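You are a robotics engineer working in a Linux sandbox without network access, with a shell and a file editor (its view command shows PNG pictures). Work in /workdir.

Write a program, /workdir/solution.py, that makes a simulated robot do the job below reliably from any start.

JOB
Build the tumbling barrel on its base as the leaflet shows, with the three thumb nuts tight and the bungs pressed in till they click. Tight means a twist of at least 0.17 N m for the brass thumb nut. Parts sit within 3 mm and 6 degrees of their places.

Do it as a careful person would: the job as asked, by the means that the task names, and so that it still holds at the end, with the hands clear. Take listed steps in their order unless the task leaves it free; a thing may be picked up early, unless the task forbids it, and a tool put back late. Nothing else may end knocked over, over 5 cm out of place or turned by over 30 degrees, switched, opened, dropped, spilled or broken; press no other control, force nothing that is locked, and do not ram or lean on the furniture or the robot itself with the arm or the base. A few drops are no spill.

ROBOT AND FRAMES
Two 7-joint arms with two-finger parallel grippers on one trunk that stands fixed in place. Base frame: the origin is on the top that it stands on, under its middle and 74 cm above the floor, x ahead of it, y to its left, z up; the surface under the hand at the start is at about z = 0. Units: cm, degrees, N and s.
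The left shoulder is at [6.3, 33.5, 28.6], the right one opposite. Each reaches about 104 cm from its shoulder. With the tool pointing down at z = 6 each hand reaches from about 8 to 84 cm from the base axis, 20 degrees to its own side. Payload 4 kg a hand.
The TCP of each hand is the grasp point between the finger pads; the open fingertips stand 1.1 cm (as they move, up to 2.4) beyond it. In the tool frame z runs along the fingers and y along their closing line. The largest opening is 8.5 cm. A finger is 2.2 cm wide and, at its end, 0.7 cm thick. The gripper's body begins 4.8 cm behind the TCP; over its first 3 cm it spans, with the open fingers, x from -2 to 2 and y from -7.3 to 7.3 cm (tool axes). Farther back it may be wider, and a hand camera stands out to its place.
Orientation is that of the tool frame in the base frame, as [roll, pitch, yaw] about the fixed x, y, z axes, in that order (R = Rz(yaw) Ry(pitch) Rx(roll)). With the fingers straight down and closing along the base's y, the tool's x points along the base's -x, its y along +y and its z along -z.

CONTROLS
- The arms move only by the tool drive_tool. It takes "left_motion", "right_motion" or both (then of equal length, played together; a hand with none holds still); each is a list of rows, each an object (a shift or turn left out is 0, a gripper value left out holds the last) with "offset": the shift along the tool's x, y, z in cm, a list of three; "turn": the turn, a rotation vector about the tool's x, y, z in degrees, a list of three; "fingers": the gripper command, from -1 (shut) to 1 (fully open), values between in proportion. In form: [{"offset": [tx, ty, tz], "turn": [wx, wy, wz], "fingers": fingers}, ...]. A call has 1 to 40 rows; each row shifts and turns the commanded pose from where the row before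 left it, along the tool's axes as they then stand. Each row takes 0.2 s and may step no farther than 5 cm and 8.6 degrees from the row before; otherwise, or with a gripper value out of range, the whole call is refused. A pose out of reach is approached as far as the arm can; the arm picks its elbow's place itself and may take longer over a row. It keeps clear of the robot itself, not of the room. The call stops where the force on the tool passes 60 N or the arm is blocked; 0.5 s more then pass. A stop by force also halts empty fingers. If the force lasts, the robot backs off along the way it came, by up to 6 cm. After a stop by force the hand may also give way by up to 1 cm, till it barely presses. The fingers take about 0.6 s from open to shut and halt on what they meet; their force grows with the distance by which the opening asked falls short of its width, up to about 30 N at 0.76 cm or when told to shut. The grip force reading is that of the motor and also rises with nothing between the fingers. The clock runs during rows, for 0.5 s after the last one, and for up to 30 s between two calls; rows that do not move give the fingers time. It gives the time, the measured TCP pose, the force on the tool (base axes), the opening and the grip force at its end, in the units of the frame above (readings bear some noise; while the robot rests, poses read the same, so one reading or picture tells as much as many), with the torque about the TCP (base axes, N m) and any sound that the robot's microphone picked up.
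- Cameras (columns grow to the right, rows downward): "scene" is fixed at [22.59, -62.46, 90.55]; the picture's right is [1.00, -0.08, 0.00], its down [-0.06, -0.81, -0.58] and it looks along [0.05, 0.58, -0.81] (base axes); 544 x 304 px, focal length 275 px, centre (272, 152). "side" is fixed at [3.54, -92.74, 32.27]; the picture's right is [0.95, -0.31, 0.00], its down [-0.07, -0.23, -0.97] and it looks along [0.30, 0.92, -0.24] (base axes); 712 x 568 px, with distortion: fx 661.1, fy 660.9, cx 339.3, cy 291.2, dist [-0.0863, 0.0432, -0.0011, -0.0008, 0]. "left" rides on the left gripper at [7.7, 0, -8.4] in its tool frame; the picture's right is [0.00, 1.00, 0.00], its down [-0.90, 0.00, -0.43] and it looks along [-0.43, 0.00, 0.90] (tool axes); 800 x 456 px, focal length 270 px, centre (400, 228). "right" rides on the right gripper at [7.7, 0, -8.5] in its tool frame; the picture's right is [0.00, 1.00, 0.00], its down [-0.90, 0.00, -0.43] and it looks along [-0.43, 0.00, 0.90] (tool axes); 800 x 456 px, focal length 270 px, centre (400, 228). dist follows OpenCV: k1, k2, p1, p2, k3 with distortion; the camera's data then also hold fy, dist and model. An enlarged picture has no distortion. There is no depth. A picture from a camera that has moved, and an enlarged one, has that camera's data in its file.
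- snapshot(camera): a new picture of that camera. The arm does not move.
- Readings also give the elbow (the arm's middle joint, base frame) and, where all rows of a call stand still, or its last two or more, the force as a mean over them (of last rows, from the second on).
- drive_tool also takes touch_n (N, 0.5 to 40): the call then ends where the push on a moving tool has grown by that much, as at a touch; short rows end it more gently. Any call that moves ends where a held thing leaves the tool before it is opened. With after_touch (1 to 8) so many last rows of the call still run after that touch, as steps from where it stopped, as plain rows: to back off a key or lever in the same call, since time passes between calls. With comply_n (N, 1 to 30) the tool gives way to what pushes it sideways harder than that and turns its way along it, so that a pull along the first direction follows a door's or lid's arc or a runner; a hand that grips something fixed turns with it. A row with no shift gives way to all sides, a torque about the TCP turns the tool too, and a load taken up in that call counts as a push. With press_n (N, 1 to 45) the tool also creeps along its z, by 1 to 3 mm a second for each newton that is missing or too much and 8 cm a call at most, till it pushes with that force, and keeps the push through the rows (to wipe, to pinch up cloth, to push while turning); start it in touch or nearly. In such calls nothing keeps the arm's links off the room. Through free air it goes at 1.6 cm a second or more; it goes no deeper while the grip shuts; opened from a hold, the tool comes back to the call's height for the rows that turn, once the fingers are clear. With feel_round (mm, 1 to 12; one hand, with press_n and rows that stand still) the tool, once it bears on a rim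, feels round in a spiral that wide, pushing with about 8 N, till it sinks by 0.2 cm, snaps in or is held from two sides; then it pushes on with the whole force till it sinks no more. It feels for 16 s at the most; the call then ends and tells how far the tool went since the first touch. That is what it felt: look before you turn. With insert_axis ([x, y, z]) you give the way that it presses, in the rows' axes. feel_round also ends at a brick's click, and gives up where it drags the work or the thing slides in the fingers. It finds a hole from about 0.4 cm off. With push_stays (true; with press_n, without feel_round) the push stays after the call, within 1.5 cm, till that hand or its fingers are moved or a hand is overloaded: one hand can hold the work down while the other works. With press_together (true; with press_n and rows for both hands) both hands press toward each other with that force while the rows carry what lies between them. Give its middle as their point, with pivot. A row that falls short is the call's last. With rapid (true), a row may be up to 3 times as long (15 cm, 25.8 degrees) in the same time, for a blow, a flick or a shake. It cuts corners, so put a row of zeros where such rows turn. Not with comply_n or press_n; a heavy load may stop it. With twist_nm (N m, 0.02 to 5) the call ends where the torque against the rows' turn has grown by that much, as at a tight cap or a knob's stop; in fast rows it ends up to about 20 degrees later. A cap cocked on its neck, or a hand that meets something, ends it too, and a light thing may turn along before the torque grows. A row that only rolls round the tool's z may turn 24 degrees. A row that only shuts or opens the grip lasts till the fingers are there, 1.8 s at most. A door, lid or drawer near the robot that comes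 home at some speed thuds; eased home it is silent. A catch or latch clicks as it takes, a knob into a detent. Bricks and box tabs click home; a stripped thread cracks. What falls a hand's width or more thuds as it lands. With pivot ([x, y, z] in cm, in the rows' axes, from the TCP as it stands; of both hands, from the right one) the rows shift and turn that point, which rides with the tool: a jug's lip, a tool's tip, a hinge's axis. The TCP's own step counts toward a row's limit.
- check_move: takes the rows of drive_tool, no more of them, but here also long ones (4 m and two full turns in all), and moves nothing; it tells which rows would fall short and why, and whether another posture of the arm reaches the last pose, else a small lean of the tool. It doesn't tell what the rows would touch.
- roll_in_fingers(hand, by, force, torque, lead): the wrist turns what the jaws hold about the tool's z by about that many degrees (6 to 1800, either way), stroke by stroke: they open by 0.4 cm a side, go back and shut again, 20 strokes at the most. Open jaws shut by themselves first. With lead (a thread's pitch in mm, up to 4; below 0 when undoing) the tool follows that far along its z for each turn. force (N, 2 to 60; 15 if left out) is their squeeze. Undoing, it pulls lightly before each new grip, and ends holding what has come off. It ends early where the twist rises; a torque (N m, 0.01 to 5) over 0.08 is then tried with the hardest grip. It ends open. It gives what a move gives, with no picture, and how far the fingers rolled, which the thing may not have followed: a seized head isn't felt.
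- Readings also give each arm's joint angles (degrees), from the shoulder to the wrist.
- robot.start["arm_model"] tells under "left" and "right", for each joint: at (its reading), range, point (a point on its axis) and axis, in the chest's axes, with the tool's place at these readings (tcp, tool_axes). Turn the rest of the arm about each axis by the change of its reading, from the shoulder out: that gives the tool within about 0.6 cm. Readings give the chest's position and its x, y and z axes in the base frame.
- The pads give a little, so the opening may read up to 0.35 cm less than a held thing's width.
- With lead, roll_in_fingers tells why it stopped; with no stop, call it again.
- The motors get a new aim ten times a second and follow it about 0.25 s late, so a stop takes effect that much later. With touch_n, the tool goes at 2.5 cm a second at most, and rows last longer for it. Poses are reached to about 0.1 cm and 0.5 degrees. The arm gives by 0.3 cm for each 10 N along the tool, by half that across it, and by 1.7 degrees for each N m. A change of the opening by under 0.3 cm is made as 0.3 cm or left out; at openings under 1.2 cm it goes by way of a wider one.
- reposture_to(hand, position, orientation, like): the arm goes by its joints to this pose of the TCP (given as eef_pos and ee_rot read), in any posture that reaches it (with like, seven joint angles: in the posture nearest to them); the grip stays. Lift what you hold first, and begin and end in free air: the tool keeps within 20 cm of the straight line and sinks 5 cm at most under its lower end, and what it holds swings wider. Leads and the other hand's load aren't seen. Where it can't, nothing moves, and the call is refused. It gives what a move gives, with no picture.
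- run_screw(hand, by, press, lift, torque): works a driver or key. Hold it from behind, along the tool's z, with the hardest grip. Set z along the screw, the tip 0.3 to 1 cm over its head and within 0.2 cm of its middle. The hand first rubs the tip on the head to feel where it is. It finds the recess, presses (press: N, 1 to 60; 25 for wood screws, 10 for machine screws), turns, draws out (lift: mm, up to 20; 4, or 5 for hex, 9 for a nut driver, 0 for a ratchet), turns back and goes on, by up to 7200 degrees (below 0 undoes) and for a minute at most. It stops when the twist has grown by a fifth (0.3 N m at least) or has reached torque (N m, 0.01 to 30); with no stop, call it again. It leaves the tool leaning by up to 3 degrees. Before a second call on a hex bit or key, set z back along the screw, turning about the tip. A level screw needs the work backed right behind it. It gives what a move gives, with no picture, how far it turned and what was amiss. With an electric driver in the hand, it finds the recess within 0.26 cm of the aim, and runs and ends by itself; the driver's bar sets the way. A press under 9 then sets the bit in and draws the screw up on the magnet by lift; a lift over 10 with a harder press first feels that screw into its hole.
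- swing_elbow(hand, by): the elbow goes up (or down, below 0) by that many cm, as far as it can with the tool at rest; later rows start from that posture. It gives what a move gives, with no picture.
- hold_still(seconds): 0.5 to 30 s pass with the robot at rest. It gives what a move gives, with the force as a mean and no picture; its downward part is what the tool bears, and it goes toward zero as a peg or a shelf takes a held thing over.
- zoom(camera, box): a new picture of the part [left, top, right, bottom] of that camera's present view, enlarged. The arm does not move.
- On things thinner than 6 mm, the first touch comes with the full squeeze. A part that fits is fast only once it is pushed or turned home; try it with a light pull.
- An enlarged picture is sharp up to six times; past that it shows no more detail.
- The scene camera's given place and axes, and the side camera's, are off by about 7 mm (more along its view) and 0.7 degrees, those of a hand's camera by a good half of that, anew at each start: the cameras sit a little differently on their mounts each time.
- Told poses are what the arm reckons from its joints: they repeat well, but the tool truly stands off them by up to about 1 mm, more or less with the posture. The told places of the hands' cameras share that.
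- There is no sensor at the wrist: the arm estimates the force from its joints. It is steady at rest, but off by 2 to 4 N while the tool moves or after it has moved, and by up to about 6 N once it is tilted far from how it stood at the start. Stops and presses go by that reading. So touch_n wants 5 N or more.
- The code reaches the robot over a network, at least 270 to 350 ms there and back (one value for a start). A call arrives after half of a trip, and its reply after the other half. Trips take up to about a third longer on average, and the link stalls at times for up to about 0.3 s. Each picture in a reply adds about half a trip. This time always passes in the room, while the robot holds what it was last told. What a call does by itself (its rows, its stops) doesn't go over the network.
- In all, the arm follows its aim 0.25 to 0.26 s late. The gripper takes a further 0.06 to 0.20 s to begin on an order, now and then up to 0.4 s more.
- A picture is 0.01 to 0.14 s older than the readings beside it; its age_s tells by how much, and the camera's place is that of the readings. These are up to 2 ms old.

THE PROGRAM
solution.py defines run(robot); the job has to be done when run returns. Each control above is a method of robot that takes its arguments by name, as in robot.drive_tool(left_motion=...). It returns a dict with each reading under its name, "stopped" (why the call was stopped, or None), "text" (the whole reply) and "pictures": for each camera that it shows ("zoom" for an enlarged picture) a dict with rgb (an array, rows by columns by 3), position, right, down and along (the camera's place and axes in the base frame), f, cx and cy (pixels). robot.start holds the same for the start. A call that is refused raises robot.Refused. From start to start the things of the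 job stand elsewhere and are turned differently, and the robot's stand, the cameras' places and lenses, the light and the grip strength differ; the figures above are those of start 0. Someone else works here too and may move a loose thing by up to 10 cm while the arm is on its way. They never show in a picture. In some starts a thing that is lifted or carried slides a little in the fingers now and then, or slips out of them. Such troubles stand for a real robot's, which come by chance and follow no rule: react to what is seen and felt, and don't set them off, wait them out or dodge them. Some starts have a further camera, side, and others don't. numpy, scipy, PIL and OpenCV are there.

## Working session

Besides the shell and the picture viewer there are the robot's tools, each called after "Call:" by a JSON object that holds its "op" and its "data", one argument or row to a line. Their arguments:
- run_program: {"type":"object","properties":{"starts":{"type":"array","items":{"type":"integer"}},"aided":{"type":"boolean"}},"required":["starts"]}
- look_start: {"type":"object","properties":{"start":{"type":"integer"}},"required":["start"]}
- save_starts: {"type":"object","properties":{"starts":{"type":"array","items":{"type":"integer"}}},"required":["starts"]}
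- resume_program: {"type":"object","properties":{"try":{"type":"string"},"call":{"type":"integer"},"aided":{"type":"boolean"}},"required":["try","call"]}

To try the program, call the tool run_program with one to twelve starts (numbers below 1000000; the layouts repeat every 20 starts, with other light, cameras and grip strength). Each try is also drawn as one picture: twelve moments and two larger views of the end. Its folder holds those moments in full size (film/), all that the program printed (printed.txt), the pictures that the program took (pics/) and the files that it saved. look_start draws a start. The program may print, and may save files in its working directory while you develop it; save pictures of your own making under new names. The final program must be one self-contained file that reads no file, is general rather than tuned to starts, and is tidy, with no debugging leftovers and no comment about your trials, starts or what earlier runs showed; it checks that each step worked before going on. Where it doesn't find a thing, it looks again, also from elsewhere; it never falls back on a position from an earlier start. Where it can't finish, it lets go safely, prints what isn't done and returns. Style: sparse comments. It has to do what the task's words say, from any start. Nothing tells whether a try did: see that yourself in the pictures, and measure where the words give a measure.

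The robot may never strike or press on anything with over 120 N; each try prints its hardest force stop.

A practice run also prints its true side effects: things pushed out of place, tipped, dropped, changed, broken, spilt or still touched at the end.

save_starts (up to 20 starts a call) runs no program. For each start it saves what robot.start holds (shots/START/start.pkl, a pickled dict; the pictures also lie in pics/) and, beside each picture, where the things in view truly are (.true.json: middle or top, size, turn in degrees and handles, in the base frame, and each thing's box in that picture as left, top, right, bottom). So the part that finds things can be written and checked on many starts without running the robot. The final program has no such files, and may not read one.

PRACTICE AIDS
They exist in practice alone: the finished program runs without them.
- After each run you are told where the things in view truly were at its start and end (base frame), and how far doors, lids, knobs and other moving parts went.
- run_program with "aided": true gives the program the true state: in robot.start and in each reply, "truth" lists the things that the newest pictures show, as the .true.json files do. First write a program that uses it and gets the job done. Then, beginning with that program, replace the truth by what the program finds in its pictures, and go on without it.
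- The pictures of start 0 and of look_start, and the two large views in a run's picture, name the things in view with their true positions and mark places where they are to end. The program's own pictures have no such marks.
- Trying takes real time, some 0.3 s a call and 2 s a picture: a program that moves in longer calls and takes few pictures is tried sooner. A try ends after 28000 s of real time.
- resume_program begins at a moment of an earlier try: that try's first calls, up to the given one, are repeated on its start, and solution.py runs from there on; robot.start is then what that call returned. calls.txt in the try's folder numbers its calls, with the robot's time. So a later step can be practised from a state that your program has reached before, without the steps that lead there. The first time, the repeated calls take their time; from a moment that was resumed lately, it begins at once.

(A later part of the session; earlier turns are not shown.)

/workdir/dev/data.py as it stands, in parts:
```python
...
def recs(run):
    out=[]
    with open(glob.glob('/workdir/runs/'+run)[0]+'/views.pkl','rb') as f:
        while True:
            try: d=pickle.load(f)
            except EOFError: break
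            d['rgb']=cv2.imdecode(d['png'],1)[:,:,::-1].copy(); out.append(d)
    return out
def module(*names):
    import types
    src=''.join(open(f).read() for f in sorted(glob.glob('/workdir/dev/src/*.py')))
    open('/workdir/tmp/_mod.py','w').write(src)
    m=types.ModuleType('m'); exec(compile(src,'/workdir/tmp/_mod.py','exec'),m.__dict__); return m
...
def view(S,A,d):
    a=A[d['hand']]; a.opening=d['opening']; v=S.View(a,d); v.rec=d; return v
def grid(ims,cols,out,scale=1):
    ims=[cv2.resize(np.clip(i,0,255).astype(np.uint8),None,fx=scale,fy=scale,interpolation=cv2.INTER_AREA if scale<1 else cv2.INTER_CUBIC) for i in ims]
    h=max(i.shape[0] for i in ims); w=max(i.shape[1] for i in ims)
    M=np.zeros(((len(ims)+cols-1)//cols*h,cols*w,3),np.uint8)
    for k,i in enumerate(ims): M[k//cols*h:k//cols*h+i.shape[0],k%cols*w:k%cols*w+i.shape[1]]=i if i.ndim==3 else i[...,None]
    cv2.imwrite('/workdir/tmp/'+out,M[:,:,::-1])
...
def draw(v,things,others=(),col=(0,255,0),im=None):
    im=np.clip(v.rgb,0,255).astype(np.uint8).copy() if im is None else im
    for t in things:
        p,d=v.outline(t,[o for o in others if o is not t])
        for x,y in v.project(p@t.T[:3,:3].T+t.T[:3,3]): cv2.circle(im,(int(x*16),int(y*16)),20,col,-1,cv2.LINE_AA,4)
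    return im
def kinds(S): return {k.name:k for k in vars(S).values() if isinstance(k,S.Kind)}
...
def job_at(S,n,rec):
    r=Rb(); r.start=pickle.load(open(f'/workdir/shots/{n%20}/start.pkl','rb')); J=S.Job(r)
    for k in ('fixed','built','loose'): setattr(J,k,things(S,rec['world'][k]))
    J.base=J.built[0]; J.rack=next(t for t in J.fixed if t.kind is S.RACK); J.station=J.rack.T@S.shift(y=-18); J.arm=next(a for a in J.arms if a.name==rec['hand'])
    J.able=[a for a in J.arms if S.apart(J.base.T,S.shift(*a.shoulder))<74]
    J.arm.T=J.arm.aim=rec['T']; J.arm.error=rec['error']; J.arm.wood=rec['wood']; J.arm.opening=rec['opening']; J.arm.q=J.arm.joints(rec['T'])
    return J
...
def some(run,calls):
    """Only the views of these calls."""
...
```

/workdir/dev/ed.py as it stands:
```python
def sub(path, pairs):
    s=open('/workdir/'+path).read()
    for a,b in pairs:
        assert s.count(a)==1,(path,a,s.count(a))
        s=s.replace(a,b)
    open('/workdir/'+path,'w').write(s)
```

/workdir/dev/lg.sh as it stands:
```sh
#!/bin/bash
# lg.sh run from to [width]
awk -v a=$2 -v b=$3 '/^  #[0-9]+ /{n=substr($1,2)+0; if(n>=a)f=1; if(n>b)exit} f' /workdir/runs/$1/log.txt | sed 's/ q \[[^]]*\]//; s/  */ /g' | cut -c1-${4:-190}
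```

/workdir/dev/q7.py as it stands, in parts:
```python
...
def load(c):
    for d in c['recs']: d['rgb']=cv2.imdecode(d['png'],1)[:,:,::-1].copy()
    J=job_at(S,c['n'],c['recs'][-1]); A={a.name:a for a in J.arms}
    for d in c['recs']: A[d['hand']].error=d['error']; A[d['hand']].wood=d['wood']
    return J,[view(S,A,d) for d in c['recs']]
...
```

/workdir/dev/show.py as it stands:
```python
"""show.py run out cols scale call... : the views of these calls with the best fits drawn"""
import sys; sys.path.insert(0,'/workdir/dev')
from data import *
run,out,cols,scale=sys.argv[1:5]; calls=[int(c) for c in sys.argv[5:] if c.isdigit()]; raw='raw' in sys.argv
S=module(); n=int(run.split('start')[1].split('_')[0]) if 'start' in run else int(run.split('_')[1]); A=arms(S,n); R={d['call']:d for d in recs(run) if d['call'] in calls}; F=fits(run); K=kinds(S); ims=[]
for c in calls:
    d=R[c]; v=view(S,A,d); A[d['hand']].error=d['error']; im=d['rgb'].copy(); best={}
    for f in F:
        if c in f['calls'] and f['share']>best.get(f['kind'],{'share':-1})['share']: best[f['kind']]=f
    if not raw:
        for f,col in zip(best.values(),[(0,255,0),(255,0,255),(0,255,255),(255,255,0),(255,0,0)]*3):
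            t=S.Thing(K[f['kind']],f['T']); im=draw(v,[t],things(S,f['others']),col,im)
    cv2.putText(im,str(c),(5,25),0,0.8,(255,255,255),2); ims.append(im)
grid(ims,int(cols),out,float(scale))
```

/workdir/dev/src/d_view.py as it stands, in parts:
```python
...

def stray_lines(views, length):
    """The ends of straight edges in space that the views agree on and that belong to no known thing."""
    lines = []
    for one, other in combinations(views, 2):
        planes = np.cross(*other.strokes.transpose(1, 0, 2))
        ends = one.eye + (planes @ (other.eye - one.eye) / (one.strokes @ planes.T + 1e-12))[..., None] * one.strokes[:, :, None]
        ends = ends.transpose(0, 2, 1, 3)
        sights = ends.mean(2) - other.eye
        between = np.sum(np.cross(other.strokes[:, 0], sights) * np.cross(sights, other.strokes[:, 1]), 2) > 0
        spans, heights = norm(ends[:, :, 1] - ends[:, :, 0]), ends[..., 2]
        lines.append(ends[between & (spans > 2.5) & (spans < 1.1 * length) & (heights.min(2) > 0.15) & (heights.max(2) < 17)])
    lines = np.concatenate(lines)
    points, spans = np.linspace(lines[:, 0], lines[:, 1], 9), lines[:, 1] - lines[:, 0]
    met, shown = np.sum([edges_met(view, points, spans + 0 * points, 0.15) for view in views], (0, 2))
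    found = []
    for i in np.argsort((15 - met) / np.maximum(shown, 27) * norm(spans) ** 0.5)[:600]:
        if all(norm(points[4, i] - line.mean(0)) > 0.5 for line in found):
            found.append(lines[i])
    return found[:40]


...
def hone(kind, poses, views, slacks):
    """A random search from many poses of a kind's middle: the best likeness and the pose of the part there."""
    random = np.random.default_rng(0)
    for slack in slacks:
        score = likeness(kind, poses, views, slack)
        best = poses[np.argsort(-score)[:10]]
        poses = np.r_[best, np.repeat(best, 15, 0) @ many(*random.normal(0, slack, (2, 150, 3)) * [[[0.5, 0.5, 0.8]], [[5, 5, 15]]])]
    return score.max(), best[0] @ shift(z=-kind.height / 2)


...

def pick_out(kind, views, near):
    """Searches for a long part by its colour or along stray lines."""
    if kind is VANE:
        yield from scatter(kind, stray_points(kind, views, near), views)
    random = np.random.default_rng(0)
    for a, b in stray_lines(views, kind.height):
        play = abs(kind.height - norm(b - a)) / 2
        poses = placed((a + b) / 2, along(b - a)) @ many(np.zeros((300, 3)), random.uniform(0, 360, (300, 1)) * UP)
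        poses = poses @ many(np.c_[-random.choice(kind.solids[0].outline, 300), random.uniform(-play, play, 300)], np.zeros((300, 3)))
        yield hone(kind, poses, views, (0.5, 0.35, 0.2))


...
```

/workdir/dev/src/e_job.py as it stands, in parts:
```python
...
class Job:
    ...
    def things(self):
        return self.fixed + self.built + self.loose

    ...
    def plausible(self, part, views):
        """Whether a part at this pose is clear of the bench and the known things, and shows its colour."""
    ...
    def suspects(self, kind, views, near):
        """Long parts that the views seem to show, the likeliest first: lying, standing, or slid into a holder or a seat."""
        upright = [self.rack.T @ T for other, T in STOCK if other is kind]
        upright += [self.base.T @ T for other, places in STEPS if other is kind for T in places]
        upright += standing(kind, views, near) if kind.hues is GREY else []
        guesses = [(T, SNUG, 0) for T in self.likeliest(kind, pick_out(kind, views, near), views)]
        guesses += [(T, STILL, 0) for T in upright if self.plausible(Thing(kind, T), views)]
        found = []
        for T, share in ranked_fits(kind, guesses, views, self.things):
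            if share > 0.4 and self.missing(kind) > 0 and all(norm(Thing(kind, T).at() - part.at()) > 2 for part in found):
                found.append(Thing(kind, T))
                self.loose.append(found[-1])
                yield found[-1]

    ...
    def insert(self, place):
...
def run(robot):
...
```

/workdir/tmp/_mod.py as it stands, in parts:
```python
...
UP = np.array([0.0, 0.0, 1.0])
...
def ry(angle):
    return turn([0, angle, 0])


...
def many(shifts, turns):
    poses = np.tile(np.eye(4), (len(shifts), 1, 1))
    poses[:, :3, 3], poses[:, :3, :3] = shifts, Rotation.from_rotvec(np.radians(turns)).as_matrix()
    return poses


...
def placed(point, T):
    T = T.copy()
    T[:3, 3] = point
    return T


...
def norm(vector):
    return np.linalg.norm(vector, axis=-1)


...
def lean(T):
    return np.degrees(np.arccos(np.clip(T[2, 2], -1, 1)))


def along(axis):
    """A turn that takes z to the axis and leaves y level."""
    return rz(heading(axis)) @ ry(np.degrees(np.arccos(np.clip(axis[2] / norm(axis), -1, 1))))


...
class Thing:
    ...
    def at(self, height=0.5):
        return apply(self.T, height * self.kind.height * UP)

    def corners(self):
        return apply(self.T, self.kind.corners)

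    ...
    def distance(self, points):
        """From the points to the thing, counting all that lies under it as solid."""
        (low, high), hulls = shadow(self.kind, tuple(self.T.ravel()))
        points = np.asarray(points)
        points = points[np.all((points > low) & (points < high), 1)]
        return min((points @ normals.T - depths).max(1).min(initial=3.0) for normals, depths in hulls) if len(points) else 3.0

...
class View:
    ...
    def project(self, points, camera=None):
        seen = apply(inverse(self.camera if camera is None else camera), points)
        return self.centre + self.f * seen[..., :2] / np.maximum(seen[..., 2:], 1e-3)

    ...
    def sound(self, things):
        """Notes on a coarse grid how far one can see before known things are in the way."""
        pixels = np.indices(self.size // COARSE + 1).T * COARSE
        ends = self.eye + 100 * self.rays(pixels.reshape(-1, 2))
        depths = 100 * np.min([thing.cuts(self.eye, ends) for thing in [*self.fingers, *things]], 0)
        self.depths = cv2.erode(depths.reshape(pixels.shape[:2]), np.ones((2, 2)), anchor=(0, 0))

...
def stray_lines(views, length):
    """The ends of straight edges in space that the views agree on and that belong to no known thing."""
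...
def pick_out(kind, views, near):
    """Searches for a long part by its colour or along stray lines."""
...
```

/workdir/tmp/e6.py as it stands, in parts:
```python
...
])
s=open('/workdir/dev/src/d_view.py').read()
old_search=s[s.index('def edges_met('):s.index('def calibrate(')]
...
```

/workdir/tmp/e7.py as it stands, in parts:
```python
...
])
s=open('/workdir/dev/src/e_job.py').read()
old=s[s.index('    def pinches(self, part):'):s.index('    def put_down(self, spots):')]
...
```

```bash
cd /workdir && for n in 20 21 25 26; do echo == $n; awk '/TOPPLED/{f=1} f' runs/039_start$n/log.txt | awk '/^  #[0-9]+ /{n=$1} /^(>|!!!|  ->)/{print n, $0}' | cut -c1-100 | grep -v "examine True\|restage\|> approach\|tip_up True\|> settle\|> check" | head -24; done
```

```text
== 20
 > examine stave [17.36 -2.41  0.41] yaw 26.9 lean 90.0 cpu 13
#49 > tip_up stave [17.4  -2.74  0.23] yaw 26.7 lean 89.0 cpu 15
#62 > examine stave [21.45  1.74  0.23] yaw 80.1 lean 89.0 cpu 16
#65 > tip_up stave [11.66  3.6   0.24] yaw -100.2 lean 89.2 cpu 18
#75 > examine stave [21.65  1.7   0.  ] yaw 80.1 lean 0.0 cpu 18
#78 > take stave [21.72  1.89 -0.24] yaw 81.5 lean 0.3 right [ 0.    0.   10.93] yaw 0.0 lean 180.0 
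#86 > insert [5.6 0.  0.8] yaw -90.0 lean 0.0 cpu 20
== 21
 > examine stave [18.85 -9.65  0.4 ] yaw 171.5 lean 90.1 cpu 13
#51 > tip_up stave [18.61 -9.29  0.38] yaw 171.3 lean 89.8 cpu 15
#62 > examine stave [ 18.89 -19.79   0.38] yaw -120.0 lean 89.8 cpu 17
#69   -> examine False cpu 20
#69 > search stave [ 23.22 -22.29   0.4 ] cpu 20
#77 > examine stave [ 26.35 -24.03   0.39] yaw 59.7 lean 90.5 cpu 29
#81 > tip_up stave [ 17.67 -19.01   0.29] yaw -120.3 lean 89.8 cpu 31
#89 > examine stave [ 27.72 -24.89   0.  ] yaw 60.0 lean 0.0 cpu 31
#96   -> examine False cpu 34
#96 > search stave [ 27.72 -24.89   5.  ] cpu 34
#104 > examine stave [ 18.77 -19.69   0.33] yaw -119.9 lean 89.6 cpu 43
#108 > tip_up stave [ 27.41 -24.73   0.28] yaw 60.1 lean 89.7 cpu 45
#116 > examine stave [ 27.72 -24.89   0.  ] yaw 60.0 lean 0.0 cpu 46
#123   -> examine False cpu 49
#123 > search stave [ 27.72 -24.89   5.  ] cpu 49
#131 > examine stave [ 19.36 -20.17   0.38] yaw -119.7 lean 89.8 cpu 59
#135 > tip_up stave [ 19.31 -20.14   0.28] yaw -119.7 lean 89.4 cpu 61
#143 > examine stave [ 27.72 -24.89   0.  ] yaw 60.0 lean 0.0 cpu 61
#146 > take stave [ 27.66 -24.94  -0.06] yaw 60.2 lean 0.2 right [ 0.    0.   10.93] yaw 0.0 lean 18
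#157 > insert [5.6 0.  0.8] yaw -90.0 lean 0.0 cpu 64
== 25
 > examine stave [59.16 31.19  0.37] yaw -35.5 lean 90.1 cpu 12
#49 > tip_up stave [58.68 30.94  0.31] yaw -35.5 lean 89.0 cpu 14
#59 > examine stave [49.78 34.97  0.27] yaw -89.9 lean 89.0 cpu 14
#62 > tip_up stave [50.41 35.01  0.19] yaw -89.8 lean 89.7 cpu 16
#70 > examine stave [49.58 34.97 -0.03] yaw -90.0 lean 0.1 cpu 16
#77   -> examine False cpu 19
#77 > search stave [49.58 34.98  4.97] cpu 19
#85 > examine stave [49.37 35.04  0.37] yaw -90.1 lean 90.2 cpu 27
#89 > tip_up stave [59.4  35.01  0.19] yaw 89.7 lean 88.8 cpu 29
#97 > examine stave [49.58 34.97 -0.03] yaw -90.0 lean 0.1 cpu 29
#100 > take stave [49.7  34.73 -0.1 ] yaw -89.9 lean 0.3 left [ 0.    0.   10.93] yaw 0.0 lean 180.0
#108 > insert [5.6 0.  0.8] yaw -90.0 lean 0.0 cpu 31
== 26
 > examine stave [ 16.49 -16.36   0.4 ] yaw -4.6 lean 90.0 cpu 14
#48 > tip_up stave [ 16.39 -16.58   0.19] yaw -4.8 lean 89.1 cpu 15
#60 > examine stave [ 16.26 -16.66   0.32] yaw -9.3 lean 89.3 cpu 15
#63 > tip_up stave [ 16.28 -16.67   0.2 ] yaw -8.8 lean 89.5 cpu 17
#73 > examine stave [ 15.93 -16.31   0.46] yaw -34.4 lean 89.6 cpu 17
#76 > tip_up stave [ 15.97 -16.52   0.27] yaw -31.0 lean 89.5 cpu 19
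#86 > examine stave [ 16.03 -15.56   0.75] yaw -55.4 lean 89.6 cpu 19
#90 > tip_up stave [ 15.84 -15.88   0.27] yaw -52.6 lean 89.3 cpu 20
#100 > examine stave [ 16.19 -14.72   0.9 ] yaw -69.4 lean 89.1 cpu 21
#104 > tip_up stave [ 15.74 -14.87   0.42] yaw -67.3 lean 89.0 cpu 23
#116 > examine stave [ 16.58 -13.66   0.41] yaw -79.9 lean 88.6 cpu 23
#119 > tip_up stave [ 16.3  -13.71   0.25] yaw -79.7 lean 89.4 cpu 25
#129 > examine stave [ 26.55 -11.75   0.  ] yaw 100.1 lean 0.0 cpu 25
#132 > take stave [ 26.66 -11.87  -0.24] yaw 98.5 lean 0.1 left [-0.   -0.   10.93] yaw 180.0 lean 1
#140 > insert [5.6 0.  0.8] yaw -90.0 lean 0.0 cpu 27
#141 !!! insert Setback it slipped out of the fingers
#141 > search stave [ 36.2  -11.45   4.  ] cpu 28
#148 > examine stave [39.23  6.4  17.34] yaw -82.1 lean 178.9 cpu 38
#156   -> examine False cpu 41
#156 > search stave [36.56 -9.98  3.97] cpu 41
#164 > search stave [ 36.6  -33.98   3.97] cpu 51
#173 > examine stave [ 52.97 -28.33   0.15] yaw -0.1 lean 89.3 cpu 61
#177 > take stave [42.52  8.03  0.57] yaw -89.9 lean 0.1 left [ 0.    0.   10.93] yaw 0.0 lean 180.0
#185 > insert [5.6 0.  0.8] yaw -90.0 lean 0.0 cpu 64
```

```bash
cd /workdir && dev/lg.sh 039_start26 140 177 220 | grep -v "^ #"; python3 dev/show.py 039_start26 s.png 2 0.8 143 145 147 149 158 160 raw 2>&1 | tail -3; python3 - <<'E'
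import sys; sys.path.insert(0,'/workdir/dev')
from data import *
print([(d['call'],d['tag']) for d in recs('039_start26') if 140<d['call']<177])
E
```

```text
> insert [5.6 0. 0.8] yaw -90.0 lean 0.0 cpu 27
!!! insert Setback it slipped out of the fingers
> search stave [ 36.2 -11.45 4. ] cpu 28
 best [143, 145, 147, 149] search stave 0.44 [0.34 0.44 0.34 0.19 0.18 0.22 0.2 0.2 ] [39.23 6.4 17.34] yaw -82.1 lean 178.9 moved [13.25 6.69 16.48] 
> examine stave [39.23 6.4 17.34] yaw -82.1 lean 178.9 cpu 38
 best [151, 153] examine stave 0.54 [0.27 0.31 0.36 0.44 0.54] [38.36 8.08 10.05] yaw 90.5 lean 175.0 moved [-0.87 1.68 -7.29] ERR [ 0.22 -0.15 -0.53] tilt 0
 best [151, 153, 155] examine stave 0.49 [0.24 0.31 0.29 0.42 0.49] [38.38 8.03 10.22] yaw 90.6 lean 176.2 moved [-0.85 1.63 -7.12] ERR [ 0.18 -0.11 -0.37] tilt 0
 best [151, 153, 155, 157] examine stave 0.50 [0.27 0.28 0.26 0.5 0.4 ] [38.49 7.58 10.45] yaw -89.3 lean 179.5 moved [-0.74 1.18 -6.89] ERR [-0.03 -0.46 -0.15] tilt 0
 -> examine False cpu 41
> search stave [36.56 -9.98 3.97] cpu 41
 best [159, 161, 163, 165] search stave 0.35 [0.35 0.33 0.18 0.21 0.15 0.19 0.23 0.23] [29.61 -1.39 2.88] yaw 3.4 lean 87.7 moved [ 0.11 -0.06 -0.03] ERR [1.17 1.72 0.98] tilt 70
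> search stave [ 36.6 -33.98 3.97] cpu 51
 best [167, 169, 171, 174] search stave 0.43 [0.39 0.43 0.31 0.22 0.32 0.17] [ 52.97 -28.33 0.15] yaw -0.1 lean 89.3 moved [ 0.29 1.05 -0.15] 
> examine stave [ 52.97 -28.33 0.15] yaw -0.1 lean 89.3 cpu 61
 best [176, 178] examine stave 0.62 [0.45 0.46 0.33 0.62 0.33] [ 53.07 -28.86 1.06] yaw 0.1 lean 89.8 moved [ 0.1 -0.53 0.91] 
 -> examine True cpu 62
> restage stave [ 53.07 -28.86 1.06] yaw 0.1 lean 89.8 [42.09 -9.97 0.8 ] yaw -89.9 lean 0.0 cpu 62
 -> restage False cpu 63
> take stave [42.52 8.03 0.57] yaw -89.9 lean 0.1 left [ 0. 0. 10.93] yaw 0.0 lean 180.0 cpu 63
    d=R[c]; v=view(S,A,d); A[d['hand']].error=d['error']; im=d['rgb'].copy(); best={}
      ~^^^
KeyError: 158
[(143, 'search'), (145, 'search'), (147, 'search'), (149, 'search'), (151, 'examine'), (153, 'examine'), (155, 'examine'), (157, 'examine'), (159, 'search'), (161, 'search'), (163, 'search'), (165, 'search'), (167, 'search'), (169, 'search'), (171, 'search'), (174, 'search'), (176, 'examine')]
```

```bash
cd /workdir && python3 dev/show.py 039_start26 s.png 2 0.8 143 145 159 163 176 178 2>&1 | tail -3; grep "^ALL" runs/039_start26/log.txt | tail -1
```

```text
ALL [('stave', [26.5, 8.0, 5.6], 0), ('stave', [30.5, 8.0, 5.6], 0), ('stave', [34.5, 8.0, 5.6], 0), ('stave', [38.5, 8.0, 5.6], 0), ('stave', [42.1, -10.0, 5.8], 0), ('stave', [28.7, -8.1, 2.1], 70)]
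```

View /workdir/tmp/s.png

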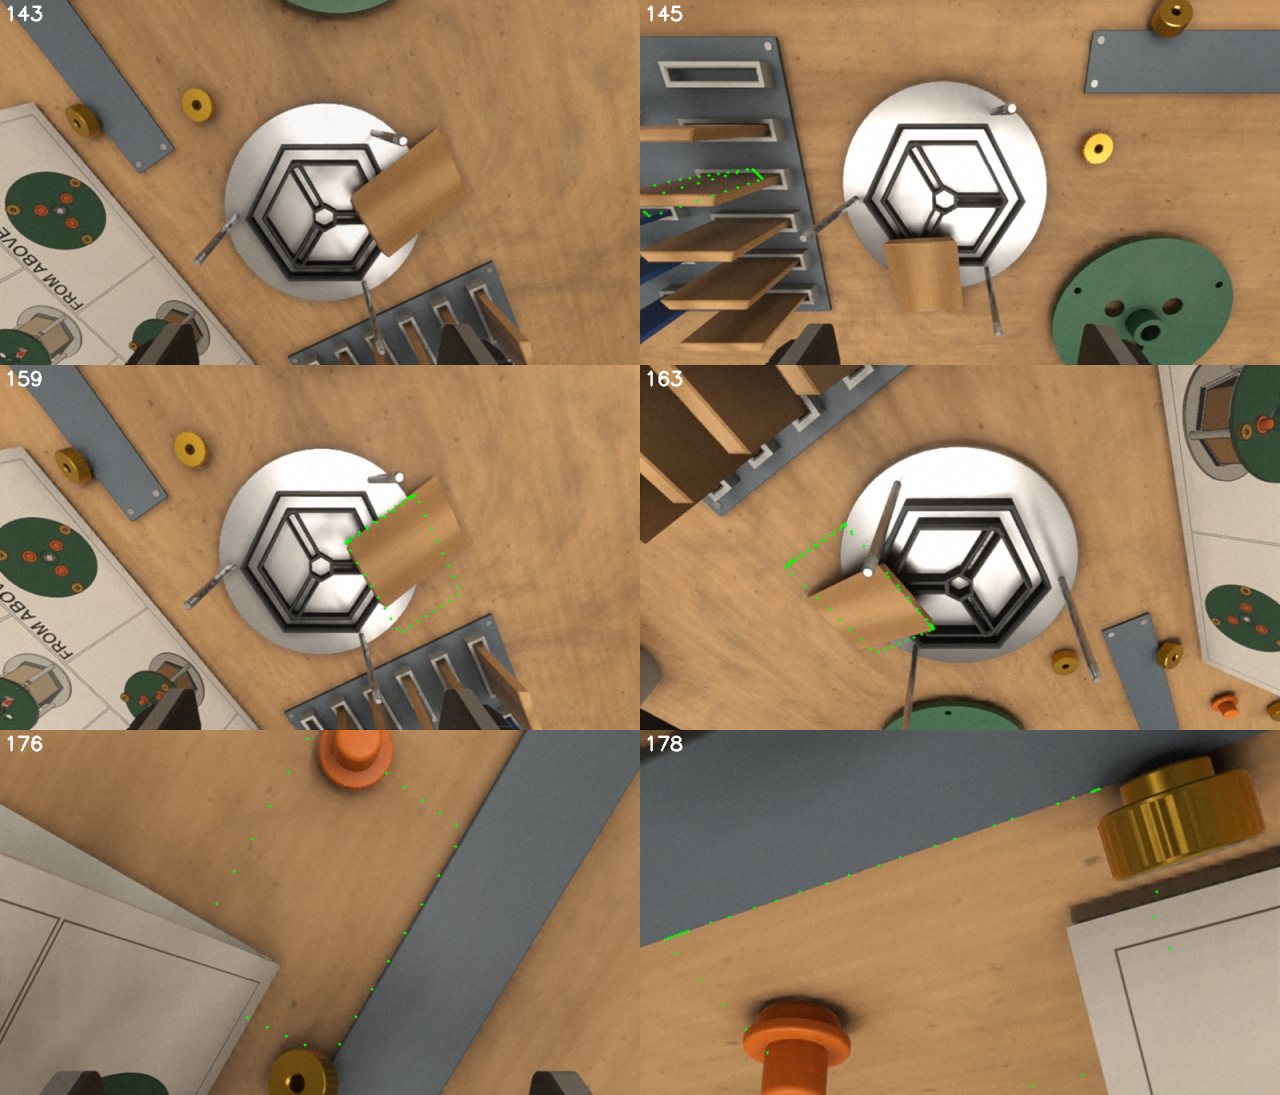

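```bash
cd /workdir && cat dev/data.py; cat dev/q7.py; cat dev/q6.py | head -60
```

```text
import pickle,glob,sys,numpy as np,cv2
sys.path.insert(0,'/workdir')
np.set_printoptions(suppress=True,precision=2,linewidth=200)
def recs(run):
    out=[]
    with open(glob.glob('/workdir/runs/'+run)[0]+'/views.pkl','rb') as f:
        while True:
            try: d=pickle.load(f)
            except EOFError: break
            d['rgb']=cv2.imdecode(d['png'],1)[:,:,::-1].copy(); out.append(d)
    return out
def module(*names):
    import types
    src=''.join(open(f).read() for f in sorted(glob.glob('/workdir/dev/src/*.py')))
    open('/workdir/tmp/_mod.py','w').write(src)
    m=types.ModuleType('m'); exec(compile(src,'/workdir/tmp/_mod.py','exec'),m.__dict__); return m
class Rb: pass
def arms(S,n=0):
    r=Rb(); r.start=pickle.load(open(f'/workdir/shots/{n%20}/start.pkl','rb'))
    return {h:S.Arm(r,h) for h in ('left','right')}
def view(S,A,d):
    a=A[d['hand']]; a.opening=d['opening']; v=S.View(a,d); v.rec=d; return v
def grid(ims,cols,out,scale=1):
    ims=[cv2.resize(np.clip(i,0,255).astype(np.uint8),None,fx=scale,fy=scale,interpolation=cv2.INTER_AREA if scale<1 else cv2.INTER_CUBIC) for i in ims]
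    h=max(i.shape[0] for i in ims); w=max(i.shape[1] for i in ims)
    M=np.zeros(((len(ims)+cols-1)//cols*h,cols*w,3),np.uint8)
    for k,i in enumerate(ims): M[k//cols*h:k//cols*h+i.shape[0],k%cols*w:k%cols*w+i.shape[1]]=i if i.ndim==3 else i[...,None]
    cv2.imwrite('/workdir/tmp/'+out,M[:,:,::-1])
LAY={0:(0,0),1:(5,-30),2:(0,-65),3:(0,-10),4:(0,-25),5:(5,0),6:(5,-10),7:(5,-20),8:(0,-10),9:(0,-25),10:(5,-5),11:(5,0),12:(5,-10),13:(5,10),14:(5,-20),15:(5,-10),16:(-5,-10),17:(5,-10),18:(0,-25),19:(5,-10)}
def trueB(n): return np.array([31.5+LAY[n%20][0],LAY[n%20][1],0.])
def draw(v,things,others=(),col=(0,255,0),im=None):
    im=np.clip(v.rgb,0,255).astype(np.uint8).copy() if im is None else im
    for t in things:
        p,d=v.outline(t,[o for o in others if o is not t])
        for x,y in v.project(p@t.T[:3,:3].T+t.T[:3,3]): cv2.circle(im,(int(x*16),int(y*16)),20,col,-1,cv2.LINE_AA,4)
    return im
def kinds(S): return {k.name:k for k in vars(S).values() if isinstance(k,S.Kind)}
def things(S,l):
    K=kinds(S); K['mast']=K['shoulder']=K['column']; K['fittings']=K['strip']; return [S.Thing(K[n],T) for n,T in l]
def job_at(S,n,rec):
    r=Rb(); r.start=pickle.load(open(f'/workdir/shots/{n%20}/start.pkl','rb')); J=S.Job(r)
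    for k in ('fixed','built','loose'): setattr(J,k,things(S,rec['world'][k]))
    J.base=J.built[0]; J.rack=next(t for t in J.fixed if t.kind is S.RACK); J.station=J.rack.T@S.shift(y=-18); J.arm=next(a for a in J.arms if a.name==rec['hand'])
    J.able=[a for a in J.arms if S.apart(J.base.T,S.shift(*a.shoulder))<74]
    J.arm.T=J.arm.aim=rec['T']; J.arm.error=rec['error']; J.arm.wood=rec['wood']; J.arm.opening=rec['opening']; J.arm.q=J.arm.joints(rec['T'])
    return J
def fits(run):
    out=[]
    with open(glob.glob('/workdir/runs/'+run)[0]+'/fits.pkl','rb') as f:
        while True:
            try: out.append(pickle.load(f))
            except EOFError: return out
def some(run,calls):
    """Only the views of these calls."""
    out={}
    with open(glob.glob('/workdir/runs/'+run)[0]+'/views.pkl','rb') as f:
        while len(out)<len(set(calls)):
            try: d=pickle.load(f)
            except EOFError: break
            if d['call'] in calls: d['rgb']=cv2.imdecode(d['png'],1)[:,:,::-1].copy(); out[d['call']]=d
    return out
import sys,time,re; sys.path.insert(0,'/workdir/dev')
from data import *
S=module(); K=kinds(S); C=pickle.load(open('/workdir/tmp/searches.pkl','rb'))
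def load(c):
    for d in c['recs']: d['rgb']=cv2.imdecode(d['png'],1)[:,:,::-1].copy()
    J=job_at(S,c['n'],c['recs'][-1]); A={a.name:a for a in J.arms}
    for d in c['recs']: A[d['hand']].error=d['error']; A[d['hand']].wood=d['wood']
    return J,[view(S,A,d) for d in c['recs']]
if __name__=='__main__':
    ims=[]
    for c in C:
        if (c['run'][-3:].lstrip('t'),c['calls'][0]) in [('80',418),('120',44),('120',588),('123',43),('125',588),('129',419),('132',6055),('136',77)]:
            J,V=load(c); t=c['truth'][-1]
            for v in V:
                x,y=v.project(np.array(t['centre'])+[0,0,2]); ims.append(cv2.getRectSubPix(np.uint8(v.rgb),(160,160),(float(x),float(y))))
    grid(ims,8,'a.png',1.2)
"""collect all searches for long parts in which an unaccounted part is in at least two views -> tmp/searches.pkl"""
import sys,time,re; sys.path.insert(0,'/workdir/dev')
from data import *
S=module(); K=kinds(S); out=[]
for path in sorted(sum((glob.glob('/workdir/runs/'+g) for g in sys.argv[1].split(',')),[])):
    run=path.split('/')[-1]; n=int(run.split('start')[1]); L=open(path+'/log.txt').read().split('\n'); cases=[]
    for l in L:
        if l.startswith('> search'): point=np.array(re.findall(r'-?[\d.]+',l.split('[')[1].split(']')[0]),float)
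        m=re.match(r'    best \[(.*?)\] search (\w+) ([\d.]+)',l)
        if m: cases.append(([int(c) for c in m[1].split(',')],m[2],point))
    if '132' in run: cases=[c for c in cases if c[0][0]<700 or c[1]=='tube' and c[0][0]<6500]
    R=some(run,[c for case in cases for c in case[0]]); seen=[]
    for calls,k,point in cases:
        J=job_at(S,n,R[calls[-1]]); kind=K[k]
        truth=[t for c in calls for t in R[c]['truth'] or [] if k in t['name'] and all(S.norm(o.at()-t['centre'])>1 for o in J.things if o.kind is kind)]
        if truth and S.norm((point-truth[-1]['centre'])[:2])<17 and sum(S.norm(np.array(truth[-1]['centre'])-s)<1 for s in seen)<3:
            seen.append(truth[-1]['centre'])
            out.append(dict(run=run,n=n,calls=calls,kind=k,point=point,truth=truth,recs=[{a:b for a,b in R[c].items() if a!='rgb'} for c in calls]))
            print(run,calls[0],k,truth[-1]['centre'],truth[-1]['tilt'],'d %.0f'%S.norm((point-truth[-1]['centre'])[:2]))
pickle.dump(out,open('/workdir/tmp/searches.pkl','wb'))
```

```bash
cd /workdir && cat dev/q8.py; ls -la tmp/searches.pkl; cat > dev/r1.py <<'E'
"""r1.py run kind call... : details of one search"""
import sys,time; sys.path.insert(0,'/workdir/dev')
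from data import *
S=module(); K=kinds(S); run=sys.argv[1]; kind=K[sys.argv[2]]; calls=[int(c) for c in sys.argv[3:]]; n=int(run.split('start')[1])
R=some(run,calls); J=job_at(S,n,R[calls[-1]]); A={a.name:a for a in J.arms}
for d in R.values(): A[d['hand']].error=d['error']; A[d['hand']].wood=d['wood']
V=[view(S,A,R[c]) for c in calls]
t=[t for c in calls for t in R[c]['truth'] or [] if kind.name in t['name'] and all(S.norm(o.at()-t['centre'])>1 for o in J.things if o.kind is kind)][-1]; print(t)
for v in V: v.sound(J.things)
L=S.stray_lines(V,kind.height)
for i,(a,b) in enumerate(L):
    if S.norm((a+b)/2-t['centre'])<7: print(i,a,b,'%.1f'%S.norm(b-a))
F=list(S.pick_out(kind,V,np.array(t['centre'])))
for i,(s,T) in sorted(enumerate(F),key=lambda f:-f[1][0])[:25]:
    p=S.Thing(kind,T); print(i,'%.2f'%s,p.at()-t['centre'],'lean %.0f'%S.lean(T),J.plausible(p,V))
E
OMP_NUM_THREADS=1 python3 dev/r1.py 039_start26 stave 143 145 147 149;  OMP_NUM_THREADS=1 python3 dev/r1.py 039_start26 stave 159 161 163 165 | head -24
```

```text
from q7 import *
sel=sys.argv[1].split(',')
for c in C:
    if c['kind'] not in sel: continue
    J,V=load(c); kind=K[c['kind']]; t=c['truth'][-1]; point=c['point']; t0=time.time()
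    err=lambda T: min(S.norm(S.Thing(kind,T).at()-t['centre']) for t in c['truth'])
    H=J.hunches(kind,V,point); t1=time.time()
    F=sorted((S.fit(S.Thing(kind,T),V,sp,J.things) for T,sp,_ in H),key=lambda f:-f[1])
    ok=F and err(F[0][0])<0.6 and F[0][1]>0.4
    print('ok ' if ok else 'BAD',c['run'],c['calls'][0],kind.name,t['centre'],t['tilt'],'d %.0f'%S.norm((point-t['centre'])[:2]),' '.join('%.2f/%.1f'%(s,err(T)) for T,s in F[:5]),'t %.0f %.0f'%(t1-t0,time.time()-t1),flush=True)
-rw-r--r-- 1 agent agent 42703248 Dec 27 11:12 tmp/searches.pkl
{'name': 'wooden stave', 'centre': [28.7, -8.1, 2.1], 'size': [6.8, 0.8, 10.0], 'yaw': 93.0, 'tilt': 70, 'foot_top_z': [0.0, 4.3]}
30 0.63 [ 4.22  9.59 -3.78] lean 90 False
0 0.62 [ 2.05  9.42 -3.59] lean 90 False
31 0.62 [ 2.32  9.64 -3.85] lean 91 False
1 0.59 [ 0.18  9.32 -3.67] lean 90 False
37 0.58 [ 14.11 -21.93  -2.89] lean 91 False
34 0.57 [12.11 13.96  8.82] lean 177 True
24 0.56 [-0.21  7.84 -1.72] lean 89 False
25 0.55 [-0.87  9.52 -3.53] lean 88 False
32 0.53 [ 7.1  14.97  8.83] lean 178 True
8 0.52 [ 13.88 -17.83  -2.8 ] lean 88 False
16 0.42 [17.17  1.89  1.01] lean 91 True
4 0.39 [16.96 -0.44  1.09] lean 90 True
14 0.39 [13.77  5.54  1.53] lean 83 True
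18 0.38 [13.75  5.47  1.59] lean 83 True
7 0.37 [17.04 -0.51  1.62] lean 91 False
38 0.37 [16.53 -4.83  0.94] lean 90 False
17 0.37 [11.17 -9.57  4.77] lean 96 True
36 0.37 [10.93 -9.6   2.37] lean 94 True
2 0.37 [13.44  5.09  1.7 ] lean 95 True
15 0.37 [  3.66 -10.82   0.48] lean 89 False
3 0.36 [ 10.91 -10.69   4.18] lean 95 True
26 0.36 [  4.02 -10.11   1.33] lean 96 True
29 0.36 [14.25  5.18  0.74] lean 96 True
28 0.36 [16.12 -0.68  2.47] lean 90 False
27 0.36 [  7.69 -12.62   1.95] lean 91 True
{'name': 'wooden stave', 'centre': [28.7, -8.1, 2.1], 'size': [6.8, 0.8, 10.0], 'yaw': 93.0, 'tilt': 70, 'foot_top_z': [0.0, 4.3]}
19 [33.05 -4.67  4.1 ] [ 33.44 -10.66   4.17] 6.0
28 [ 30.18 -11.34   2.92] [ 24.13 -11.79   0.71] 6.5
30 [33.41 -5.8   3.61] [ 33.66 -10.01   3.7 ] 4.2
28 0.84 [0.07 0.   0.36] lean 110 True
29 0.64 [ 4.25  9.29 -3.52] lean 90 False
19 0.62 [1.71 1.75 0.26] lean 85 True
30 0.61 [1.66 1.82 0.66] lean 83 True
27 0.60 [ 14.02 -21.43  -2.83] lean 90 False
10 0.58 [ 0.32  9.52 -3.57] lean 89 False
22 0.57 [ 0.05  9.3  -3.5 ] lean 91 False
0 0.53 [ 14.2  -19.44   0.37] lean 90 True
3 0.39 [ 10.78 -10.31   3.97] lean 97 True
34 0.39 [  3.95 -10.71   0.98] lean 89 True
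33 0.39 [  6.18 -10.59   4.81] lean 91 True
18 0.38 [11.3  -9.27  5.96] lean 97 True
5 0.38 [ 10.22 -10.08   4.8 ] lean 98 True
35 0.38 [ 10.58 -10.62   3.51] lean 90 True
23 0.38 [17.58  0.69  0.29] lean 87 True
36 0.38 [12.37 -9.61  3.  ] lean 86 False
24 0.38 [13.34  5.85 -0.5 ] lean 94 False
8 0.37 [  3.75 -10.21   3.16] lean 94 True
9 0.37 [16.51 -3.81  1.38] lean 89 True
31 0.36 [  8.95 -10.12   5.1 ] lean 97 True
```

```bash
cd /workdir && cp tmp/searches.pkl tmp/searches0.pkl && OMP_NUM_THREADS=1 python3 dev/q6.py '039_start26' && python3 - <<'E'
import pickle
a=pickle.load(open('/workdir/tmp/searches0.pkl','rb')); b=pickle.load(open('/workdir/tmp/searches.pkl','rb'))
pickle.dump(a+b,open('/workdir/tmp/searches.pkl','wb')); import collections; print(collections.Counter(c['kind'] for c in a+b))
E
cat > dev/q8.py <<'E'
"""q8.py kinds [part nparts]: offline searches"""
from q7 import *
sel=sys.argv[1].split(','); part,parts=map(int,sys.argv[2:4]) if len(sys.argv)>2 else (0,1)
rf=S.ranked_fits; last=[]
def keep(*a):
    last[:]=rf(*a); return list(last)
S.ranked_fits=keep
for c in [c for c in C if c['kind'] in sel][part::parts]:
    J,V=load(c); kind=K[c['kind']]; t=c['truth'][-1]; point=c['point']; t0=time.time(); J.missing=lambda k:1
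    err=lambda T: min(S.norm(S.Thing(kind,T).at()-t['centre']) for t in c['truth'])
    F=list(S.islice(J.suspects(kind,V,point),3)); e=[err(p.T) for p in F]
    print('ok ' if e and e[0]<0.7 else 'ok2' if e and min(e)<0.7 else 'BAD',c['run'],c['calls'][0],kind.name,t['centre'],t['tilt'],'d %.0f'%S.norm((point-t['centre'])[:2]),' '.join('%.2f/%.1f'%(s,err(T)) for T,s in last[:5]),'t %.0f'%(time.time()-t0),flush=True)
E
export OMP_NUM_THREADS=1; (python3 dev/q8.py stave 0 2 > tmp/a0.txt &  python3 dev/q8.py stave 1 2 > tmp/a1.txt; wait); cat tmp/a0.txt tmp/a1.txt
```

```text
039_start26 143 stave [28.7, -8.1, 2.1] 70 d 8
039_start26 159 stave [28.7, -8.1, 2.1] 70 d 8
Counter({'vane': 29, 'tube': 17, 'stave': 15, 'axle': 13})
ok  032_start80 213 stave [39.0, 7.8, 1.0] 89 d 8 0.61/0.0 0.61/0.0 0.61/0.0 0.36/2.3 0.35/0.7 t 11
ok  032_start86 215 stave [33.2, 2.1, 2.2] 98 d 10 0.60/0.1 0.60/0.1 0.60/0.1 0.59/0.1 0.59/38.3 t 10
ok  034_start121 151 stave [43.9, -26.4, 4.0] 90 d 8 0.58/0.1 0.30/5.5 0.23/12.5 0.21/13.6 0.20/14.0 t 9
ok  034_start123 412 stave [19.8, -11.4, 1.0] 91 d 6 0.69/0.1 0.69/0.1 0.69/0.1 0.69/0.1 0.69/0.1 t 10
ok  034_start125 452 stave [22.3, 23.7, 0.8] 90 d 7 0.67/0.1 0.66/0.1 0.32/2.2 0.26/2.2 0.26/2.4 t 9
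ok  034_start127 215 stave [22.2, -19.6, 0.8] 95 d 0 0.60/0.1 0.60/0.1 0.60/0.1 0.60/0.1 0.60/0.1 t 9
ok  034_start136 594 stave [30.4, 5.0, 2.6] 90 d 3 0.62/0.1 0.62/0.1 0.62/0.1 0.62/0.1 0.51/0.5 t 9
ok  039_start26 159 stave [28.7, -8.1, 2.1] 70 d 8 0.60/0.1 0.35/2.3 0.34/2.3 0.25/15.4 0.24/11.4 t 9
ok  032_start86 199 stave [33.2, 2.1, 2.2] 98 d 6 0.60/0.1 0.38/18.1 0.32/11.0 0.31/20.6 0.27/7.3 t 11
ok  034_start120 458 stave [12.6, 25.5, 0.4] 90 d 6 0.63/0.0 0.63/0.0 0.63/0.0 0.62/0.1 0.62/0.1 t 10
ok  034_start123 311 stave [44.7, -6.0, 0.4] 90 d 11 0.70/0.4 0.62/0.1 0.62/0.1 0.62/0.1 0.62/0.1 t 10
ok  034_start125 283 stave [40.8, 7.9, 1.9] 103 d 8 0.65/0.1 0.65/0.1 0.65/0.1 0.65/0.1 0.31/12.5 t 10
ok  034_start127 190 stave [22.1, -19.5, 0.8] 95 d 8 0.57/0.1 0.57/0.1 0.57/0.1 0.57/0.1 0.57/0.1 t 10
ok  034_start129 273 stave [19.8, -15.7, 0.7] 90 d 9 0.68/0.1 0.68/0.1 0.68/0.1 0.68/0.1 0.68/0.1 t 10
BAD 039_start26 143 stave [28.7, -8.1, 2.1] 70 d 8 0.47/20.4 0.36/18.3 0.25/14.7 0.23/14.7 0.23/17.3 t 9
```

```bash
cd /workdir && python3 - <<'E'
import sys; sys.path.insert(0,'dev')
from ed import sub
sub('dev/src/d_view.py',[('''def stray_lines(views, length):
    """The ends of straight edges in space that the views agree on and that belong to no known thing."""
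''','''def stray_lines(views, length, things):
    """The ends of straight edges in space that the views agree on and that belong to none of the things."""
'''),
("""        if all(norm(points[4, i] - line.mean(0)) > 0.5 for line in found):
            found.append(lines[i])
    return found[:40]
""","""        if (len(found) < 40 and all(norm(points[4, i] - line.mean(0)) > 0.5 for line in found)
                and any(all(thing.distance([point]) > 0.25 for thing in things) for point in points[1::3, i])):
            found.append(lines[i])
    return found
"""),
("def pick_out(kind, views, near):","def pick_out(kind, views, near, things):"),
("""    random = np.random.default_rng(0)
    for a, b in stray_lines(views, kind.height):
        play = abs(kind.height - norm(b - a)) / 2
        poses = placed((a + b) / 2, along(b - a)) @ many(np.zeros((300, 3)), random.uniform(0, 360, (300, 1)) * UP)
        poses = poses @ many(np.c_[-random.choice(kind.solids[0].outline, 300), random.uniform(-play, play, 300)], np.zeros((300, 3)))
        yield hone(kind, poses, views, (0.5, 0.35, 0.2))
""","""    random, corners = np.random.default_rng(0), kind.solids[0].corners - kind.height / 2 * UP
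    for (a, b), axis in product(stray_lines(views, kind.height, things), (2, 0)):
        if (play := np.ptp(corners[:, axis]) - norm(b - a)) > -0.5 or axis == 2:
            offsets, spins = -random.choice(corners, 300), random.uniform(0, 360, (300, 1)) * UP
            offsets[:, axis] = random.uniform(-0.5, 0.5, 300) * play
            poses = placed((a + b) / 2, along(b - a)) @ many(0 * offsets, spins) @ ry(45 * axis - 90) @ many(offsets, 0 * spins)
            yield hone(kind, poses, views, (0.5, 0.35, 0.2))
""")])
sub('dev/src/e_job.py',[("pick_out(kind, views, near)","pick_out(kind, views, near, self.things)")])
E
export OMP_NUM_THREADS=1; (python3 dev/q8.py stave,tube,axle,vane 0 2 > tmp/a0.txt &  python3 dev/q8.py stave,tube,axle,vane 1 2 > tmp/a1.txt; wait); cat tmp/a0.txt tmp/a1.txt | sort -k4,4 | awk '$4=="stave" || $1!="ok"'; cat tmp/a0.txt tmp/a1.txt | wc -l
```

```text
BAD 039_start26 143 stave [28.7, -8.1, 2.1] 70 d 8 0.42/19.1 0.40/18.7 0.38/18.3 0.37/18.2 0.35/18.2 t 14
ok  032_start80 213 stave [39.0, 7.8, 1.0] 89 d 8 0.61/0.0 0.61/0.0 0.61/0.0 0.60/0.0 0.52/0.1 t 14
ok  034_start120 458 stave [12.6, 25.5, 0.4] 90 d 6 0.64/0.0 0.64/0.0 0.63/0.0 0.63/0.0 0.63/0.0 t 13
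ok  034_start121 151 stave [43.9, -26.4, 4.0] 90 d 8 0.59/0.1 0.59/0.1 0.55/16.4 0.53/16.5 0.53/16.3 t 15
ok  034_start123 311 stave [44.7, -6.0, 0.4] 90 d 11 0.64/0.4 0.62/0.1 0.62/0.1 0.62/0.1 0.62/0.1 t 14
ok  034_start123 412 stave [19.8, -11.4, 1.0] 91 d 6 0.69/0.1 0.69/0.1 0.69/0.1 0.69/0.1 0.69/0.1 t 14
ok  034_start125 283 stave [40.8, 7.9, 1.9] 103 d 8 0.65/0.1 0.65/0.1 0.65/0.1 0.65/0.1 0.65/0.1 t 11
ok  034_start125 452 stave [22.3, 23.7, 0.8] 90 d 7 0.66/0.1 0.66/0.1 0.66/0.1 0.66/0.1 0.33/7.0 t 12
ok  034_start127 190 stave [22.1, -19.5, 0.8] 95 d 8 0.57/0.1 0.57/0.1 0.57/0.1 0.57/0.1 0.57/0.1 t 13
ok  034_start127 215 stave [22.2, -19.6, 0.8] 95 d 0 0.60/0.1 0.60/0.1 0.60/0.1 0.60/0.1 0.60/0.1 t 12
ok  034_start129 273 stave [19.8, -15.7, 0.7] 90 d 9 0.68/0.1 0.68/0.1 0.68/0.1 0.68/0.1 0.68/0.1 t 14
ok  034_start136 594 stave [30.4, 5.0, 2.6] 90 d 3 0.62/0.1 0.62/0.1 0.62/0.1 0.62/0.1 0.48/0.7 t 9
ok  039_start26 159 stave [28.7, -8.1, 2.1] 70 d 8 0.60/0.1 0.57/0.1 0.36/2.3 0.31/2.0 0.30/23.8 t 14
ok2 032_start86 199 stave [33.2, 2.1, 2.2] 98 d 6 0.66/7.6 0.60/0.1 0.60/0.1 0.52/19.3 0.49/19.0 t 13
ok2 032_start86 215 stave [33.2, 2.1, 2.2] 98 d 10 0.73/7.7 0.73/7.7 0.60/0.1 0.60/0.1 0.60/0.1 t 13
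BAD 034_start132 6409 tube [47.4, -3.6, 0.7] 90 d 3 0.47/11.8 0.46/11.8 0.45/11.8 0.43/12.4 0.42/12.8 t 4
74
```

```bash
cd /workdir && cat > dev/r2.py <<'E'
"""r2.py run call: strokes and suspects of one offline search"""
from q7 import *
c=next(c for c in C if c['run']==sys.argv[1] and c['calls'][0]==int(sys.argv[2])); J,V=load(c); kind=K[c['kind']]; J.missing=lambda k:1
F=list(S.islice(J.suspects(kind,V,c['point']),2)); ims=[]
for p in F: print(p.at(),S.lean(p.T)); J.loose.remove(p)
L=S.stray_lines(V,kind.height,J.things)
for v in V:
    im=np.uint8(v.rgb).copy()
    if 'lines' in sys.argv:
        for a,b in v.strokes: cv2.line(im,*[tuple(v.project(v.eye+10*r).round().astype(int).tolist()) for r in (a,b)],(0,0,255),1)
        for a,b in L: cv2.line(im,*[tuple(v.project(r).round().astype(int).tolist()) for r in (a,b)],(255,0,0),1)
    for p,col in zip(F,[(0,255,0),(255,0,255)]): im=draw(v,[p],J.things,col,im)
    ims.append(im)
grid(ims,2,'a.png',0.9)
E
OMP_NUM_THREADS=1 python3 dev/r2.py 039_start26 143 lines
```

```text
[35.62  8.06  9.43] 89.29524966916567
[37.17  6.1  10.84] 178.30997608593196
```

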